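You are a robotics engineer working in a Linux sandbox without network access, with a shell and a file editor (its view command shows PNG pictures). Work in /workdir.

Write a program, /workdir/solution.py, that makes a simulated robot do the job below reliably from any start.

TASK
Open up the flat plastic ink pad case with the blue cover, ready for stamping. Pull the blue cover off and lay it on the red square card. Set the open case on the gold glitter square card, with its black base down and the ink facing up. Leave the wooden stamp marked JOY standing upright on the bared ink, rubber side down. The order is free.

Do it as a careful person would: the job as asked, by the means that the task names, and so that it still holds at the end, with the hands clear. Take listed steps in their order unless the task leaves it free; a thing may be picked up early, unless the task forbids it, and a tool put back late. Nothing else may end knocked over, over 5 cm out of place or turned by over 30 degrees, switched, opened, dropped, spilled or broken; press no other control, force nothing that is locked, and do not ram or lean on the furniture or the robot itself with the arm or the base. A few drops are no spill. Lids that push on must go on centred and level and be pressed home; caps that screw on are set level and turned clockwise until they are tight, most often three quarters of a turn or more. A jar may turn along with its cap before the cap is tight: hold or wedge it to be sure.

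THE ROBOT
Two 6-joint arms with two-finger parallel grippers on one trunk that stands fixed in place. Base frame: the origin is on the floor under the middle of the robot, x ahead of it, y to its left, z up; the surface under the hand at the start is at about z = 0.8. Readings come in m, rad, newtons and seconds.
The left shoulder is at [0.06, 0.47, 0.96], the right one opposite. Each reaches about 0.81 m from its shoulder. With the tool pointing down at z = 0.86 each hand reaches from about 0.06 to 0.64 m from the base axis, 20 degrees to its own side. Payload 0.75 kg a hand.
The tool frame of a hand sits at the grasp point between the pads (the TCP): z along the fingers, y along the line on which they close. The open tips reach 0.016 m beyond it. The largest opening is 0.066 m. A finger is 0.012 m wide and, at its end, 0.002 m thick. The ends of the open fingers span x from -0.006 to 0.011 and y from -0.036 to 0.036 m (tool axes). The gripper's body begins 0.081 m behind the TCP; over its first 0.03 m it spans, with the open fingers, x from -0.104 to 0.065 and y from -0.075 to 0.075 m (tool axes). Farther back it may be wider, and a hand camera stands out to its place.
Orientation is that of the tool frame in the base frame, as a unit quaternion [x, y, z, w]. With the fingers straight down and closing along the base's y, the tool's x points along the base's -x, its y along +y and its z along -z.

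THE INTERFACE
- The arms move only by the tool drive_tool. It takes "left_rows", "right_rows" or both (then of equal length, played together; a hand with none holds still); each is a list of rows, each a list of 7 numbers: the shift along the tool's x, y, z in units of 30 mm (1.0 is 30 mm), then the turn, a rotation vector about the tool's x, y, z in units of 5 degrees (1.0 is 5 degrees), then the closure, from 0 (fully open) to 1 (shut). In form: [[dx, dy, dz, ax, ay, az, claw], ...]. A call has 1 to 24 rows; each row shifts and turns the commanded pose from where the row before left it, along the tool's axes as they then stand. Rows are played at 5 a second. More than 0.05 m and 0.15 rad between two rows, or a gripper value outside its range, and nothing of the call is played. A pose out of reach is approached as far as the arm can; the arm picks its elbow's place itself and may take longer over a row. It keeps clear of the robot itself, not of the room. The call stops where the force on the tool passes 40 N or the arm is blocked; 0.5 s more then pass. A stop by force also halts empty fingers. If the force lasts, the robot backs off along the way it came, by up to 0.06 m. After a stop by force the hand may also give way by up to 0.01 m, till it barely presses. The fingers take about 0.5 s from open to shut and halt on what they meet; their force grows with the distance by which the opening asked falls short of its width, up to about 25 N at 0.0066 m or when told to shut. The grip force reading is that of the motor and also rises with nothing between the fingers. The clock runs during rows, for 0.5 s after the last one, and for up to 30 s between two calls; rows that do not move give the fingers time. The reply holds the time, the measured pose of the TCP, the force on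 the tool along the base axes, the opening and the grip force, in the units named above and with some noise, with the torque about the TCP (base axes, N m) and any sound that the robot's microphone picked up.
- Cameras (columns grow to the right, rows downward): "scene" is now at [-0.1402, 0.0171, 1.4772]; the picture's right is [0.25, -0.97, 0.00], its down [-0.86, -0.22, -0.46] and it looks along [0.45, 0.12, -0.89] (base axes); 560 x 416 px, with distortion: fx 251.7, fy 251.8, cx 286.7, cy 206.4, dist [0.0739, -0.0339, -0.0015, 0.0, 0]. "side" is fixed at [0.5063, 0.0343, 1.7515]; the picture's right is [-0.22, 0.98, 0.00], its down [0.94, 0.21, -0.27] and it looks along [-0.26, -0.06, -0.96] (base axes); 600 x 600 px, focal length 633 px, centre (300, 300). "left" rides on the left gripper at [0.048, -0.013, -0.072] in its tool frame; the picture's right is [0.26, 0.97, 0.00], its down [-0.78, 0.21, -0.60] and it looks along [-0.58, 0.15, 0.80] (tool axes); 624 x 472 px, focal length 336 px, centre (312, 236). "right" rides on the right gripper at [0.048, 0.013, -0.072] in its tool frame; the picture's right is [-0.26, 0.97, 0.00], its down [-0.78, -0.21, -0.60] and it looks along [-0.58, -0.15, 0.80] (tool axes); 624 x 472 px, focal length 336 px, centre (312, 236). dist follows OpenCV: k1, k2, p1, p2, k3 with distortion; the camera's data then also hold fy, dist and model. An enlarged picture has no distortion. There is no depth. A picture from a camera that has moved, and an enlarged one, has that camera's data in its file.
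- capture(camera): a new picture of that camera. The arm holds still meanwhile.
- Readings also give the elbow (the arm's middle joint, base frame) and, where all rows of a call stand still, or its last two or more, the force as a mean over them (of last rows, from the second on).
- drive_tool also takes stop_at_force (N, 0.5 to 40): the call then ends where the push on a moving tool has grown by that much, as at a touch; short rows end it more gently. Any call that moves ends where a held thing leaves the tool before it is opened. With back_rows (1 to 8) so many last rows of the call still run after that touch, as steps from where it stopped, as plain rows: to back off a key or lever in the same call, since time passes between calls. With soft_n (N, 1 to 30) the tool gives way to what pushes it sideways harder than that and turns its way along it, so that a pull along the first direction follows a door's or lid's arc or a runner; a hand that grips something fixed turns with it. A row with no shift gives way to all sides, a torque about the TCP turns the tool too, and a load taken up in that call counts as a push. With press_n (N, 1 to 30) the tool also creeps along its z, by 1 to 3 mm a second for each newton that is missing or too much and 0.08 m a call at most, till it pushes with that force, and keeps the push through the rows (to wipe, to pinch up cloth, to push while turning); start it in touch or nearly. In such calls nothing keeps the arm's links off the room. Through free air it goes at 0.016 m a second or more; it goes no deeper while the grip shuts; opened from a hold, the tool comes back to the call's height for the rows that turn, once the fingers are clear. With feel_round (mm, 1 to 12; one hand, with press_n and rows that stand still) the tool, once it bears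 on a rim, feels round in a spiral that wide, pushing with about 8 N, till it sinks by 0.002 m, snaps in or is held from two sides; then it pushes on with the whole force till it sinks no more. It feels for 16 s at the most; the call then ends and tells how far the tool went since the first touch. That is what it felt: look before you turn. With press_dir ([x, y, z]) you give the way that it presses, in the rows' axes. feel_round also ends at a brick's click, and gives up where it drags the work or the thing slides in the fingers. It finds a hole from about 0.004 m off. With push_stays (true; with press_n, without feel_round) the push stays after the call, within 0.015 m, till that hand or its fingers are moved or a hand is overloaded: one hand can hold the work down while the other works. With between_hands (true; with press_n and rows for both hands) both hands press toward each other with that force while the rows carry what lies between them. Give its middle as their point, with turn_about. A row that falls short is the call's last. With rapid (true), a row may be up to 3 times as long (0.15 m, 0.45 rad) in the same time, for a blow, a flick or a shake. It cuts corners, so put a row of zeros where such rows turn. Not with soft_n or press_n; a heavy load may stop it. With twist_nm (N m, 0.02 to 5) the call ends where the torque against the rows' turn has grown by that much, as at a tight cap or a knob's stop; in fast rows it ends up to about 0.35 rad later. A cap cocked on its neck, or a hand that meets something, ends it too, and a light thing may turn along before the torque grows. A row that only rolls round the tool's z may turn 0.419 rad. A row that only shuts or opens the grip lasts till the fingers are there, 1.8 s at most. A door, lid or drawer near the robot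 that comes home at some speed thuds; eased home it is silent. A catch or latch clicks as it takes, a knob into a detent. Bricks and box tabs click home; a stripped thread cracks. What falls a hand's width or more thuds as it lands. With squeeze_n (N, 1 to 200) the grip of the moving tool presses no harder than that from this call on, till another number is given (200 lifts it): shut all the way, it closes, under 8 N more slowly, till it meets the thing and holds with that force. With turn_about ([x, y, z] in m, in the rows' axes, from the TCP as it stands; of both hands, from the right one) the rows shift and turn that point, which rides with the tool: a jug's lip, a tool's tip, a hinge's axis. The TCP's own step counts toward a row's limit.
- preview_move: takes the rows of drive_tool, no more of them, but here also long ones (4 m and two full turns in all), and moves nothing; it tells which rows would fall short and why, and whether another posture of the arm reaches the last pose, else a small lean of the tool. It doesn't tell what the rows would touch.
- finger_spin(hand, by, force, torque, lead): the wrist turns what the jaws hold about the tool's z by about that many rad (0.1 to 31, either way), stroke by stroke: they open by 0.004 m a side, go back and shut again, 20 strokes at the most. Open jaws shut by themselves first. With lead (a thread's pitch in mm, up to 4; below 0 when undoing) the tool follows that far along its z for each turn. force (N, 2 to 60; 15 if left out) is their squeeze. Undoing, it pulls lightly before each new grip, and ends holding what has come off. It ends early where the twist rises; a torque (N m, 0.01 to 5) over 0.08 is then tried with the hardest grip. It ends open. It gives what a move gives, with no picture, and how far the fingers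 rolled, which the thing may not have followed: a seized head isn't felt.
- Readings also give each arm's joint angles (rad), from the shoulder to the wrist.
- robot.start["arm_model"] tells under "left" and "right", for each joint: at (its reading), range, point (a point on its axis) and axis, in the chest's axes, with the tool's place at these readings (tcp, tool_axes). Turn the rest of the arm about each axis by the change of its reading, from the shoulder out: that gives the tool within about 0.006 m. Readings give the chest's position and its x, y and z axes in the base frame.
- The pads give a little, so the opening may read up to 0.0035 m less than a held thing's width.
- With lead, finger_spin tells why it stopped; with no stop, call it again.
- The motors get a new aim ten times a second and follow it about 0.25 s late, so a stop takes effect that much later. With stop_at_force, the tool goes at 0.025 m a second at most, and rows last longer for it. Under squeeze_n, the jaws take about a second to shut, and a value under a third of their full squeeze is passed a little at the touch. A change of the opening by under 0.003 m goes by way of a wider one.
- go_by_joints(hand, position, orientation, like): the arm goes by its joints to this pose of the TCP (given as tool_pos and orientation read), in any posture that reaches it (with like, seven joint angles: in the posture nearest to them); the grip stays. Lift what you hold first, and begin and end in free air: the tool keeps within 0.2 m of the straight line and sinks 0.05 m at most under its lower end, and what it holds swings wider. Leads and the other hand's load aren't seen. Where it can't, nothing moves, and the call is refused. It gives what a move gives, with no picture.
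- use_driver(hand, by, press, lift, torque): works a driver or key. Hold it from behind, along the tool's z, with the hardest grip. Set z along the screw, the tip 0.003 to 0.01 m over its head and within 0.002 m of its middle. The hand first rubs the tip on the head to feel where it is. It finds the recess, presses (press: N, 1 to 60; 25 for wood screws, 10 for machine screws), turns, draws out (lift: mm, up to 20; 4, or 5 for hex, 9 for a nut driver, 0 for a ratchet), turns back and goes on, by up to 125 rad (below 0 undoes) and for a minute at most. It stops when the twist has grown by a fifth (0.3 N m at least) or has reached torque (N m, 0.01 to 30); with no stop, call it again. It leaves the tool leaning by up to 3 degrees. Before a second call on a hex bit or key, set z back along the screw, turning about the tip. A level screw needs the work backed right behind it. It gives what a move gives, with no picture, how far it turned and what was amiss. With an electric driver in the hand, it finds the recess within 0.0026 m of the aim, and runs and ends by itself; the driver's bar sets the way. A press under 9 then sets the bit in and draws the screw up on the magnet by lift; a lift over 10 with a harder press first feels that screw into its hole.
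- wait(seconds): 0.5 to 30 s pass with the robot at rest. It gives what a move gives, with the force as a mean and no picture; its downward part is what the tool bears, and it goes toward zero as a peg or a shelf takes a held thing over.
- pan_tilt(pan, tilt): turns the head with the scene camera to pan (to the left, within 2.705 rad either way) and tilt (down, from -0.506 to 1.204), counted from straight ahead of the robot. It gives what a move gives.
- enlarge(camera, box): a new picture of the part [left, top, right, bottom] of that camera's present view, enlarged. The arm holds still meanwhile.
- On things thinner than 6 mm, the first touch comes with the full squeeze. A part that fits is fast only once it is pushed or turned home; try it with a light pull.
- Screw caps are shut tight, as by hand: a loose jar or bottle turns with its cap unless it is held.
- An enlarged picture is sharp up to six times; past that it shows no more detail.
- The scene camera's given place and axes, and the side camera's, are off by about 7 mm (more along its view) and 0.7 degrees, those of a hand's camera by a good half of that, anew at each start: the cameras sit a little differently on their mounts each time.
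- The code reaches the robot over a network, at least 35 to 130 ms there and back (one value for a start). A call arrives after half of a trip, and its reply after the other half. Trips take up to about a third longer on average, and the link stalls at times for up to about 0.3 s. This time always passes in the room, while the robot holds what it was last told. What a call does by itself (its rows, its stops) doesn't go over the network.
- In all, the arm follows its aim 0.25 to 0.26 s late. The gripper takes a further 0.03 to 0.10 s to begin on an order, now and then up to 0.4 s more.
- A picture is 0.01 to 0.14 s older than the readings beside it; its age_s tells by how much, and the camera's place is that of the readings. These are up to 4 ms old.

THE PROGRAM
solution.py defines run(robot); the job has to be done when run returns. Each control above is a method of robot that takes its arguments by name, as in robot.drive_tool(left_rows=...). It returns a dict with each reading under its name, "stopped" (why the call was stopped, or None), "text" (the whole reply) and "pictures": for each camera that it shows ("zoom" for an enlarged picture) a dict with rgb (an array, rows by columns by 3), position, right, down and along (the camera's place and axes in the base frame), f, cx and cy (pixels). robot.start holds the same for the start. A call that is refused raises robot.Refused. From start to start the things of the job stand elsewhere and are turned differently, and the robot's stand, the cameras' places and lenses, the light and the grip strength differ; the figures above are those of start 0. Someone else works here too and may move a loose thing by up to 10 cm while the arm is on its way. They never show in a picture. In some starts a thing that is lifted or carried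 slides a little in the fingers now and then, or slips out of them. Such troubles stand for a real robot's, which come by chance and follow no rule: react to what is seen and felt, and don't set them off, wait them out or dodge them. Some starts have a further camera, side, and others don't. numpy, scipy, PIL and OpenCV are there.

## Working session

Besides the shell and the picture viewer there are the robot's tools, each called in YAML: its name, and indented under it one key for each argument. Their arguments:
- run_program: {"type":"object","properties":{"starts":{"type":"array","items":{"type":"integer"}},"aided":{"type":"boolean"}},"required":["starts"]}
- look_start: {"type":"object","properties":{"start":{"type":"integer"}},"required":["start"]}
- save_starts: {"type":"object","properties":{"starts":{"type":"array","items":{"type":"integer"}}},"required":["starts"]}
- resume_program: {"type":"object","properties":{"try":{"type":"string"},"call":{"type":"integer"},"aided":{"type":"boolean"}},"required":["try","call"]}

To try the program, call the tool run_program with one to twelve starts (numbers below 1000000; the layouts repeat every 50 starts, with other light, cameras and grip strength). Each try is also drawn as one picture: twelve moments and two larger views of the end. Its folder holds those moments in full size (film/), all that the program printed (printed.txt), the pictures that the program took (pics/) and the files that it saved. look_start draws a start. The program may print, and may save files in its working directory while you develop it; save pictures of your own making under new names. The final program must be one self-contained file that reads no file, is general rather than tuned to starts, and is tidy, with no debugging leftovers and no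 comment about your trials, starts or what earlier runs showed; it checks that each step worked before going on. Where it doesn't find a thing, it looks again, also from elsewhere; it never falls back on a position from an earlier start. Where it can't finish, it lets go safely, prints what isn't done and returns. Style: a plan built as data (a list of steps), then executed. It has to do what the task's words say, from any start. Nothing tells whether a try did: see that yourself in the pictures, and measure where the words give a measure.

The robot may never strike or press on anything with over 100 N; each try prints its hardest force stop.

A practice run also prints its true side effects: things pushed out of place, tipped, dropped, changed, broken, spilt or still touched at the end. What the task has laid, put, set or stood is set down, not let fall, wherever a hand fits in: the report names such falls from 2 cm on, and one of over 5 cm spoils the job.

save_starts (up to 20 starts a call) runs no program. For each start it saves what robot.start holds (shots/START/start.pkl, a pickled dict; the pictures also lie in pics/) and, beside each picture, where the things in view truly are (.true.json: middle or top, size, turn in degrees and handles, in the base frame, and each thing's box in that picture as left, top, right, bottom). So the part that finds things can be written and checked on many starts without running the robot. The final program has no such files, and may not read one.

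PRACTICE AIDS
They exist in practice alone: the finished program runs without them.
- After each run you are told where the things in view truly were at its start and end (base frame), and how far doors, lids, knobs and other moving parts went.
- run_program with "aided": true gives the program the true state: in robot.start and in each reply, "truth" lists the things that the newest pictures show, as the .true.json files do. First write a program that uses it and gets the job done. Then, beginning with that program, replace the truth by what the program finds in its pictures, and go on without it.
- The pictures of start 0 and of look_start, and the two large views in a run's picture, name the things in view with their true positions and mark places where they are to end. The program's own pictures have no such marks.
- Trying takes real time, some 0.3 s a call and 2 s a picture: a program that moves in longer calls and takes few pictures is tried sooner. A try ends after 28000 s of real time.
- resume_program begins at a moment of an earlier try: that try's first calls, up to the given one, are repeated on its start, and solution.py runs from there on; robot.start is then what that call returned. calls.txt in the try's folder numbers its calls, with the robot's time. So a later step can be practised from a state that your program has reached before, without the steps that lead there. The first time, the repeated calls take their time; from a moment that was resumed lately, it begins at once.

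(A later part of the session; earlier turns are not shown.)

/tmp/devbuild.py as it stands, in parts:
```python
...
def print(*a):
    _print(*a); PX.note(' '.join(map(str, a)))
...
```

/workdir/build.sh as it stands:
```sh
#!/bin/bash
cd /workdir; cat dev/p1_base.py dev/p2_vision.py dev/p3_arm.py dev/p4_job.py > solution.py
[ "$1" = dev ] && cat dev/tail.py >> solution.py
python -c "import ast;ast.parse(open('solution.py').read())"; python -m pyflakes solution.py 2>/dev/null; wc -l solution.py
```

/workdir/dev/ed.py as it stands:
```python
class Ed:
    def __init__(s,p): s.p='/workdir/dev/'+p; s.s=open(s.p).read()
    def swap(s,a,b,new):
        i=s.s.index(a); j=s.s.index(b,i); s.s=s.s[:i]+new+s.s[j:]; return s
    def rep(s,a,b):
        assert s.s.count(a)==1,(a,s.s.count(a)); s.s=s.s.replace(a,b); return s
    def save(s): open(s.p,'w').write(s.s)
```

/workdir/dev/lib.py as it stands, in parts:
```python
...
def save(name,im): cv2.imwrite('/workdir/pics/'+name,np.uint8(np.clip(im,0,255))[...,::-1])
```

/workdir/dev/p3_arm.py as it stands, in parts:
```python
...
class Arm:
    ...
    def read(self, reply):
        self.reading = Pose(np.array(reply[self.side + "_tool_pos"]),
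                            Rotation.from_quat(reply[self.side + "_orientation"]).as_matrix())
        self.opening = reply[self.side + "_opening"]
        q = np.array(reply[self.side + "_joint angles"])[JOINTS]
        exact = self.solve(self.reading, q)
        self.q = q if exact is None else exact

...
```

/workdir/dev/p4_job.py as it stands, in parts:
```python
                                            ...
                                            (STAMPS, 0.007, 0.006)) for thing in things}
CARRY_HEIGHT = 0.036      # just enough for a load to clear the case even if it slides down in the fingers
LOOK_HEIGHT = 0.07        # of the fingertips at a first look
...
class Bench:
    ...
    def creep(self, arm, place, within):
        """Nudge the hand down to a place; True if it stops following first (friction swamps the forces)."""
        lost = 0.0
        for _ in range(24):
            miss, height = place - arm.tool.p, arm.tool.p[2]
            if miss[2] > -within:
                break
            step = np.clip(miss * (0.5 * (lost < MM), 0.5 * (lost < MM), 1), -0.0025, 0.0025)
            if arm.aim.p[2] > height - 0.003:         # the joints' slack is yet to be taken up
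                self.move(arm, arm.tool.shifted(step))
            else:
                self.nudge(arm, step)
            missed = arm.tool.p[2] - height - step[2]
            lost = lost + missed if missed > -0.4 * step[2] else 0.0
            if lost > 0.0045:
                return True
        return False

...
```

View /workdir/runs/032_start29/film.png

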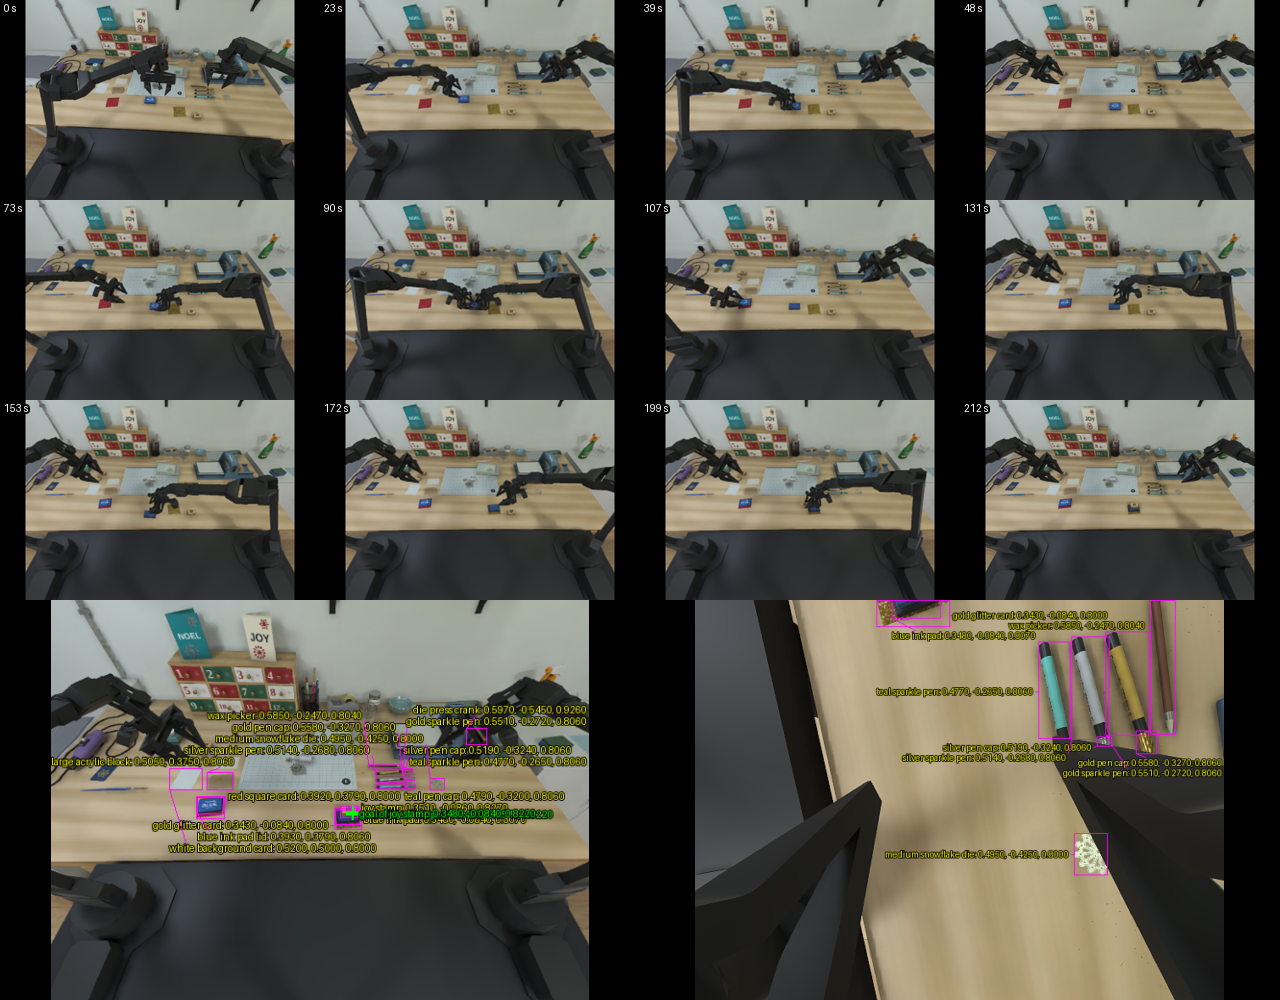

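```bash
cd /workdir; awk '{printf "%s:%s:%s ", $1,$2,substr($4,1,3)}' runs/032_start27/calls.txt | cut -c 700-2400; echo; ls runs/032_start27/pics | grep right.png | tr '\n' ' '; python - <<'EOF'
from PIL import Image
import glob
fs=['runs/032_start29/pics/%03d_right.png'%n for n in (140,144,149)]
g=sorted(glob.glob('runs/032_start27/pics/*_right.png'))
print(g)
ims=[Image.open(f).convert('RGB') for f in fs]
W=Image.new('RGB',(624*3,472))
for i,im in enumerate(ims): W.paste(im,(624*i,0))
W.save('pics/m.png')
EOF
```

```text
0:cap 61:74.7:dri 62:74.9:cap 63:76.1:dri 64:77.0:dri 65:77.8:dri 66:78.7:dri 67:79.5:dri 68:81.0:dri 69:82.6:dri 70:84.7:dri 71:85.8:pan 72:85.9:cap 73:86.1:enl 74:86.2:enl 75:86.4:enl 76:98.9:dri 77:99.0:cap 78:100.7:dri 79:100.9:cap 80:103.0:dri 81:106.0:dri 82:107.2:pan 83:107.3:cap 84:107.4:enl 85:107.6:enl 86:107.8:enl 87:121.1:dri 88:121.3:cap 89:123.2:dri 90:123.3:cap 91:124.4:dri 92:125.2:dri 93:126.1:dri 94:127.0:dri 95:127.2:cap 96:128.8:dri 97:131.2:dri 98:132.1:dri 99:133.7:dri 100:135.3:dri 101:138.8:dri 102:139.9:pan 103:140.1:cap 104:140.2:enl 105:140.4:enl 106:140.5:enl 107:154.2:dri 108:154.3:cap 109:156.2:dri 110:157.1:dri 111:157.9:dri 112:158.0:cap 113:159.1:dri 114:159.9:dri 115:160.8:dri 116:161.6:dri 117:161.8:cap 118:163.4:dri 119:164.9:dri 120:165.0:cap 121:168.9:dri 122:169.1:cap 123:169.2:cap 124:171.0:dri 125:171.1:cap 126:172.8:dri 127:173.6:dri 128:175.2:dri 129:177.0:dri 130:179.2:dri 131:180.4:pan 132:180.5:cap 133:180.7:enl 134:180.8:enl 135:181.0:enl 136:193.0:dri 137:193.1:cap 138:194.9:dri 139:195.7:dri 140:195.8:cap 141:196.9:dri 142:197.8:dri 143:197.9:cap 144:199.8:dri 145:201.2:dri 146:201.4:cap 147:203.2:dri 148:203.4:cap 149:203.7:cap 150:205.5:dri 151:205.7:cap 152:206.7:dri 153:207.6:dri 154:208.4:dri 155:209.3:dri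 156:210.1:dri 157:211.0:dri 158:211.8:dri 159:212.7:dri 160:213.5:dri 161:215.0:dri 162:216.6:dri 163:218.7:dri 164:219.8:pan 165:220.0:cap 166:220.1:enl 167:220.3:enl 168:220.4:enl 

000_right.png 004_right.png 007_right.png 019_right.png 021_right.png 027_right.png 090_right.png 092_right.png 103_right.png 105_right.png 110_right.png 126_right.png 130_right.png 135_right.png 139_right.png 141_right.png 142_right.png 144_right.png 158_right.png 161_right.png 164_right.png 167_right.png 170_right.png 171_right.png 173_right.png ['runs/032_start27/pics/000_right.png', 'runs/032_start27/pics/004_right.png', 'runs/032_start27/pics/007_right.png', 'runs/032_start27/pics/019_right.png', 'runs/032_start27/pics/021_right.png', 'runs/032_start27/pics/027_right.png', 'runs/032_start27/pics/090_right.png', 'runs/032_start27/pics/092_right.png', 'runs/032_start27/pics/103_right.png', 'runs/032_start27/pics/105_right.png', 'runs/032_start27/pics/110_right.png', 'runs/032_start27/pics/126_right.png', 'runs/032_start27/pics/130_right.png', 'runs/032_start27/pics/135_right.png', 'runs/032_start27/pics/139_right.png', 'runs/032_start27/pics/141_right.png', 'runs/032_start27/pics/142_right.png', 'runs/032_start27/pics/144_right.png', 'runs/032_start27/pics/158_right.png', 'runs/032_start27/pics/161_right.png', 'runs/032_start27/pics/164_right.png', 'runs/032_start27/pics/167_right.png', 'runs/032_start27/pics/170_right.png', 'runs/032_start27/pics/171_right.png', 'runs/032_start27/pics/173_right.png']
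```

View /workdir/pics/m.png

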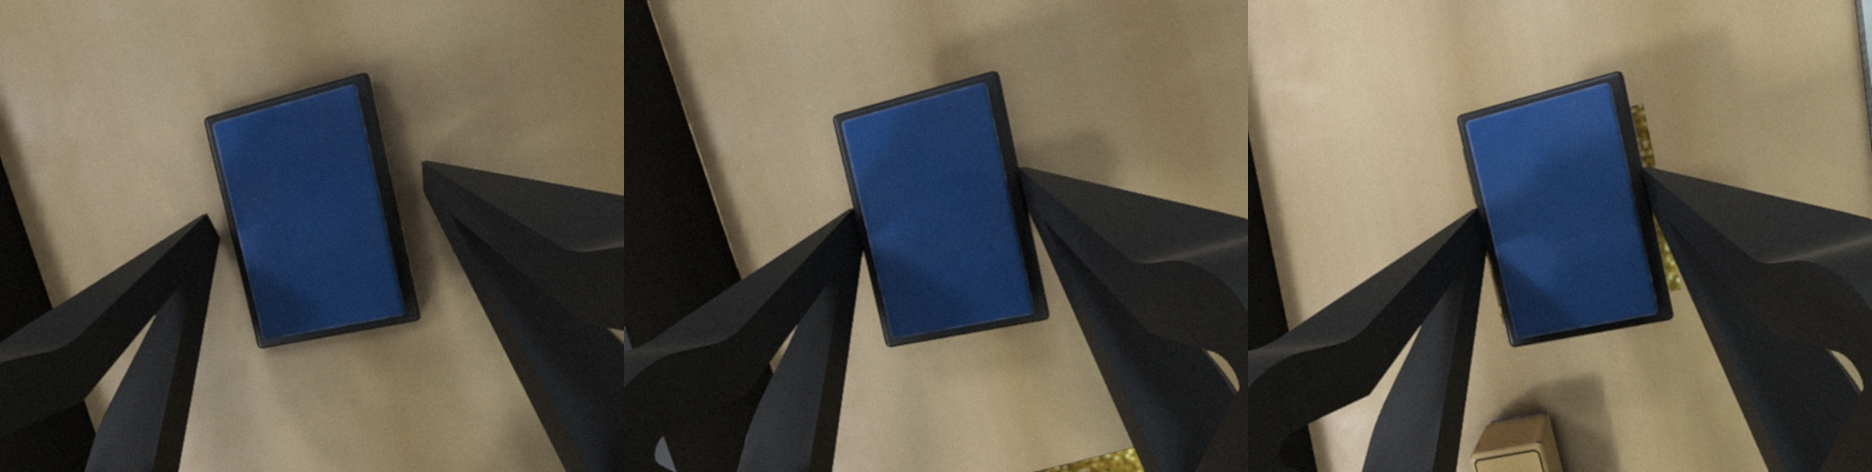

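```bash
cd /workdir; cat > solution.py <<'EOF'
def run(robot):
    s = robot.start
    print([l for l in s['text'].split('\n') if l.startswith(('t:', 'right_tool', 'right_con', 'right_op', 'right_grip', 'stop', 'sound'))], s['stopped'])
    print([t for t in s.get('truth', []) if t['name'] == 'blue ink pad'])
EOF
grep -h -B7 -A1 "Trouble.*left the" runs/0[23]*/trace.txt | grep -v SEE | cut -c1-175 | grep -E "rows ->|Trouble" | tail -60
```

```text
122   r  1 rows -> [336.6   6.5 851.2] op 0.0 F [-3.3 -4.  -1.2] | other z 1027.7 op 66.0 
 71 Trouble: stopped in row 5 (left hand): the held thing left the tool; the commanded pose is now the measured one; the blue cover has left the left hand
 72   l  1 rows -> [366.5 174.6 847.7] op 0.0 F [ 0.3  0.1 -3. ] | other z 813.9 op 51.6 
106 Trouble: stopped in row 4 (right hand): the held thing left the tool; the commanded pose is now the measured one; the open case has left the right hand
107   r  1 rows -> [326.2  78.9 851.9] op 0.0 F [ 9.3 14.4  0.8] | other z 1035.1 op 66.0 
117 Trouble: stopped in row 4 (right hand): the held thing left the tool; the commanded pose is now the measured one; the open case has left the right hand
118   r  1 rows -> [432.   -0.5 851.7] op 0.0 F [-2.5 -3.2 -0.2] | other z 1037.5 op 66.1 
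115 Trouble: stopped in row 4 (right hand): the held thing left the tool; the commanded pose is now the measured one; the open case has left the right hand
116   r  1 rows -> [ 402.2 -113.3  850. ] op 11.3 F [-2.  -1.7 -3. ] | other z 1037.6 op 66.0 
 23 Trouble: stopped in row 6 (left hand): the held thing left the tool; the commanded pose is now the measured one; the closed case has left the left hand
 24   l  1 rows -> [319.9 106.1 849.2] op 0.0 F [-2.9  1.5 -2.7] | other z 1034.3 op 66.1 
166 Trouble: stopped in row 9 (right hand): the held thing left the tool; the commanded pose is now the measured one; the JOY stamp has left the right hand
167   r  1 rows -> [387.6 -53.7 842.7] op 0.0 F [ 9.2 11.3 -7.7] | other z 1038.7 op 66.0 
139 Trouble: stopped in row 3 (right hand): the held thing left the tool; the commanded pose is now the measured one; the JOY stamp has left the right hand
140   r  1 rows -> [ 393.6 -163.9  850.3] op 0.0 F [ 0.1 -0.8 -3.6] | other z 1035.0 op 66.0 
123 Trouble: stopped in row 4 (right hand): the held thing left the tool; the commanded pose is now the measured one; the JOY stamp has left the right hand
124   r  1 rows -> [ 286.6 -115.5  863.3] op 0.0 F [ 0.5  2.2 -1. ] | other z 1028.4 op 65.9 
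147 Trouble: stopped in row 4 (right hand): the held thing left the tool; the commanded pose is now the measured one; the open case has left the right hand
148   r  1 rows -> [357.   24.5 844.8] op 0.0 F [ 0.2  0.4 -1.2] | other z 1037.4 op 65.9 
170 Trouble: stopped in row 4 (right hand): the held thing left the tool; the commanded pose is now the measured one; the open case has left the right hand
171   r  1 rows -> [326.3 -21.2 846. ] op 0.0 F [ 1.7  1.3 -0.9] | other z 1037.4 op 65.9 
 75 Trouble: stopped in row 3 (left hand): the held thing left the tool; the commanded pose is now the measured one; the blue cover has left the left hand
 76   l  1 rows -> [360.9 101.1 850.5] op 0.0 F [-9.   8.3  1.2] | other z 815.4 op 51.6 
251 Trouble: stopped in row 3 (right hand): the held thing left the tool; the commanded pose is now the measured one; the open case has left the right hand
252   r  1 rows -> [319.   49.1 854.2] op 0.0 F [ -5.6 -10.7  -0.7] | other z 1037.6 op 66.0 
 14   l  4 rows -> [466.4  79.8 832.5] op 65.9 F [-14.5  10.3   4.2] | other z 1032.5 op 65.9 
 16   l  2 rows -> [465.8  81.7 814.5] op 65.9 F [ 4.9 -2.6  4.8] | other z 1032.6 op 65.9 
 17   l  1 rows -> [465.6  81.7 812.7] op 65.9 F [ 5.  -1.8  5. ] | other z 1032.7 op 65.9 
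 19   l  3 rows -> [465.3  80.6 811.8] op 51.5 F [-3.   1.3  5.2] | other z 1032.8 op 65.9 
 20   l  4 rows -> [467.6  84.2 840. ] op 30.7 F [-1.2 -0.7 -6.7] | other z 1032.7 op 65.9 
 20 Trouble: the closed case has left the left hand
 21   l  1 rows -> [467.7  84.1 840.4] op 2.6 F [-1.5  0.9 -0.9] | other z 1032.9 op 65.9 t: 32.3
142 Trouble: stopped in row 10 (right hand): the held thing left the tool; the commanded pose is now the measured one; the JOY stamp has left the right hand
143   r  1 rows -> [262.2 -59.5 873.3] op 0.0 F [ 1.1  1.8 -0.3] | other z 1039.3 op 66.1 
 23 Trouble: stopped in row 4 (left hand): the held thing left the tool; the commanded pose is now the measured one; the closed case has left the left hand
 24   l  1 rows -> [468.   25.7 848.5] op 0.0 F [ 9.  -6.9  0.3] | other z 1033.3 op 66.0 
136 Trouble: stopped in row 3 (right hand): the held thing left the tool; the commanded pose is now the measured one; the open case has left the right hand
137   r  1 rows -> [368.9  -6.6 852.9] op 0.0 F [-5.4 -6.9  1.9] | other z 1036.3 op 66.0 
162 Trouble: stopped in row 1 (right hand): the held thing left the tool; the commanded pose is now the measured one; the open case has left the right hand
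163   r  1 rows -> [396.  -58.1 853. ] op 0.0 F [ 6.1  6.8 -1.8] | other z 1036.2 op 66.0 
 59 Trouble: stopped in row 3 (right hand): the held thing left the tool; the commanded pose is now the measured one; the JOY stamp has left the right hand
 60   r  1 rows -> [283.1 -84.9 862.7] op 0.0 F [ 7.6  7.5 -4.5] | other z 1034.4 op 66.1 
 87 Trouble: stopped in row 3 (right hand): the held thing left the tool; the commanded pose is now the measured one; the open case has left the right hand
 88   r  1 rows -> [413.4  59.1 868.2] op 0.0 F [ 1.1 -0.7  1.4] | other z 1028.9 op 66.0 
160 Trouble: stopped in row 13 (right hand): the held thing left the tool; the commanded pose is now the measured one; the JOY stamp has left the right hand
161   r  1 rows -> [323.  -78.7 858. ] op 0.0 F [15.1 21.9 -0.9] | other z 1028.6 op 65.9 
 42 Trouble: stopped in row 1 (left hand): the held thing left the tool; the commanded pose is now the measured one; the closed case has left the left hand
 43   l  1 rows -> [422.9  93.  838.2] op 0.0 F [ 7.2 -4.2 -2.4] | other z 811.7 op 51.9 
 71 Trouble: stopped in row 6 (left hand): the held thing left the tool; the commanded pose is now the measured one; the closed case has left the left hand
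 72   l  1 rows -> [321.3  68.9 849.3] op 0.8 F [-5.5  4.4 -2.3] | other z 1034.9 op 65.9 
155   l  2 rows -> [403.6 147.2 813.1] op 65.9 F [-15.7   9.5   5.7] | other z 1042.2 op 65.9 
156   l  1 rows -> [403.9 146.9 813.1] op 65.9 F [-9.4  6.2 10.3] | other z 1042.2 op 65.9 
157   l  1 rows -> [403.8 146.6 813.3] op 65.9 F [-9.8  7.8 14. ] | other z 1042.2 op 65.9 
158   l  1 rows -> [403.6 146.9 813. ] op 65.9 F [ 2.  -1.7 -2.6] | other z 1042.3 op 65.9 
160   l  3 rows -> [403.6 146.4 813.4] op 51.1 F [ 9.7 -5.1  0.3] | other z 1042.5 op 65.9 
161   l  4 rows -> [404.2 146.7 851.7] op 41.4 F [ 3.  -3.4 -7.3] | other z 1042.7 op 65.9 
161 Trouble: the open case has left the left hand
162   l  1 rows -> [403.8 146.8 852.4] op 18.1 F [-3.5  2.8  0.2] | other z 1043.0 op 65.9 t: 213.9
221 Trouble: stopped in row 8 (right hand): the held thing left the tool; the commanded pose is now the measured one; the JOY stamp has left the right hand
222   r  1 rows -> [385.4 -63.9 847.1] op 0.0 F [10.  12.6 -5.8] | other z 1041.1 op 65.9 
```

resume_program:
  try: "032_start29"
  call: 130
  aided: true

```text
start 29: the program ran to its end; ended at 168 s after 0 calls; force stops 0; side effects: ink blue is still touched; picture: runs/037_start29/film.png
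truly, at the start (base frame, m): blue ink pad middle [0.42, 0.12, 0.807], turned -90.0 degrees; red square card middle [0.392, 0.379, 0.8], turned 8.0 degrees; gold glitter card middle [0.343, -0.084, 0.8], turned 3.0 degrees; joy stamp middle [0.308, -0.192, 0.813], turned 95.0 degrees; blue ink pad lid middle [0.42, 0.12, 0.812], turned -90.0 degrees; teal sparkle pen middle [0.477, -0.265, 0.806], turned 92.0 degrees; teal pen cap middle [0.479, -0.32, 0.806], turned 92.0 degrees; silver sparkle pen middle [0.514, -0.268, 0.806], turned 95.0 degrees; silver pen cap middle [0.519, -0.324, 0.806], turned 95.0 degrees; gold sparkle pen middle [0.551, -0.272, 0.806], turned 98.0 degrees; gold pen cap middle [0.558, -0.327, 0.806], turned 98.0 degrees; wax picker middle [0.585, -0.247, 0.804], turned -3.0 degrees; medium snowflake die middle [0.495, -0.425, 0.8], turned -90.0 degrees; small acrylic block middle [0.562, 0.092, 0.809], turned -75.0 degrees; medium silver snowflake middle [0.577, 0.102, 0.804], turned -88.0 degrees; fine-tip glue bottle middle [0.614, 0.072, 0.816], turned -5.0 degrees
truly, at the end (base frame, m): blue ink pad middle [0.346, -0.086, 0.807], turned -86.0 degrees; red square card middle [0.392, 0.379, 0.8], turned 8.0 degrees; gold glitter card middle [0.343, -0.084, 0.8], turned 3.0 degrees; joy stamp middle [0.308, -0.192, 0.813], turned 95.0 degrees; teal sparkle pen middle [0.477, -0.265, 0.806], turned 92.0 degrees; silver sparkle pen middle [0.514, -0.268, 0.806], turned 95.0 degrees; blue ink pad lid middle [0.393, 0.379, 0.806], turned -81.0 degrees; gold sparkle pen middle [0.551, -0.272, 0.806], turned 98.0 degrees; large acrylic block middle [0.505, 0.375, 0.806], turned -82.0 degrees; wax picker middle [0.585, -0.247, 0.804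], turned -3.0 degrees; small acrylic block middle [0.562, 0.092, 0.809], turned -75.0 degrees; silver pen cap middle [0.519, -0.324, 0.806], turned 95.0 degrees; medium silver snowflake middle [0.577, 0.102, 0.804], turned -88.0 degrees; fine-tip glue bottle middle [0.614, 0.072, 0.816], turned -5.0 degrees; white background card middle [0.52, 0.5, 0.8], turned -94.0 degrees; gold pen cap middle [0.558, -0.327, 0.806], turned 98.0 degrees
truly, parts that move: die press crank turns from 0 (shut) to 1440 (open) degrees: 0 at the start, 0 to 0 on the way, 0 at the end
['t: 168.2', 'right_tool_pos: [0.3407, -0.0912, 0.8191]', 'right_contact_force: [3.9, 2.8, 7.6]', 'right_opening: 0.0411', 'right_gripper_force: 16.8'] None
[{'name': 'blue ink pad', 'centre': [0.346, -0.086, 0.807], 'size': [0.075, 0.052, 0.014], 'yaw': -86.0, 'tilt': 0, 'foot_top_z': [0.8, 0.814]}]
```

```bash
cd /workdir/dev; python - <<'EOF'
from ed import Ed
Ed('p3_arm.py').rep('''        self.opening = reply[self.side + "_opening"]
''','''        self.opening = reply[self.side + "_opening"]
        self.push = reply[self.side + "_contact_force"][2]
''').save()
Ed('p4_job.py').rep('''        """Nudge the hand down to a place; True if it stops following first (friction swamps the forces)."""
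''','''        """Nudge the hand down to a place; True if it touches something first and stops following."""
''').rep('''            if lost > 0.0045:
''','''            if lost > 0.0045 or lost > 0 and arm.push > TOUCH:
''').rep('''CARRY_HEIGHT = 0.036 ''','''TOUCH = 13.0              # an upward force, in newtons, that is more than the joints' friction
CARRY_HEIGHT = 0.036 ''').save()
EOF
cd ..; ./build.sh dev; grep -n "TOUCH\|\.push" solution.py
```

```text
1185 solution.py
532:        self.push = reply[self.side + "_contact_force"][2]
655:BY_TOUCH = -0.004         # a height that the fingertips never get to: they stop on the table
658:HOLD_BASE = Grip(0.009, BY_TOUCH, 0.011, 33 * DEG, 6.5)
663:               for things, height, play in (((CASE, COVER), 0.004, 0.003), ((PAD,), BY_TOUCH, 0.011),
665:TOUCH = 13.0              # an upward force, in newtons, that is more than the joints' friction
744:            if lost > 0.0045 or lost > 0 and arm.push > TOUCH:
```

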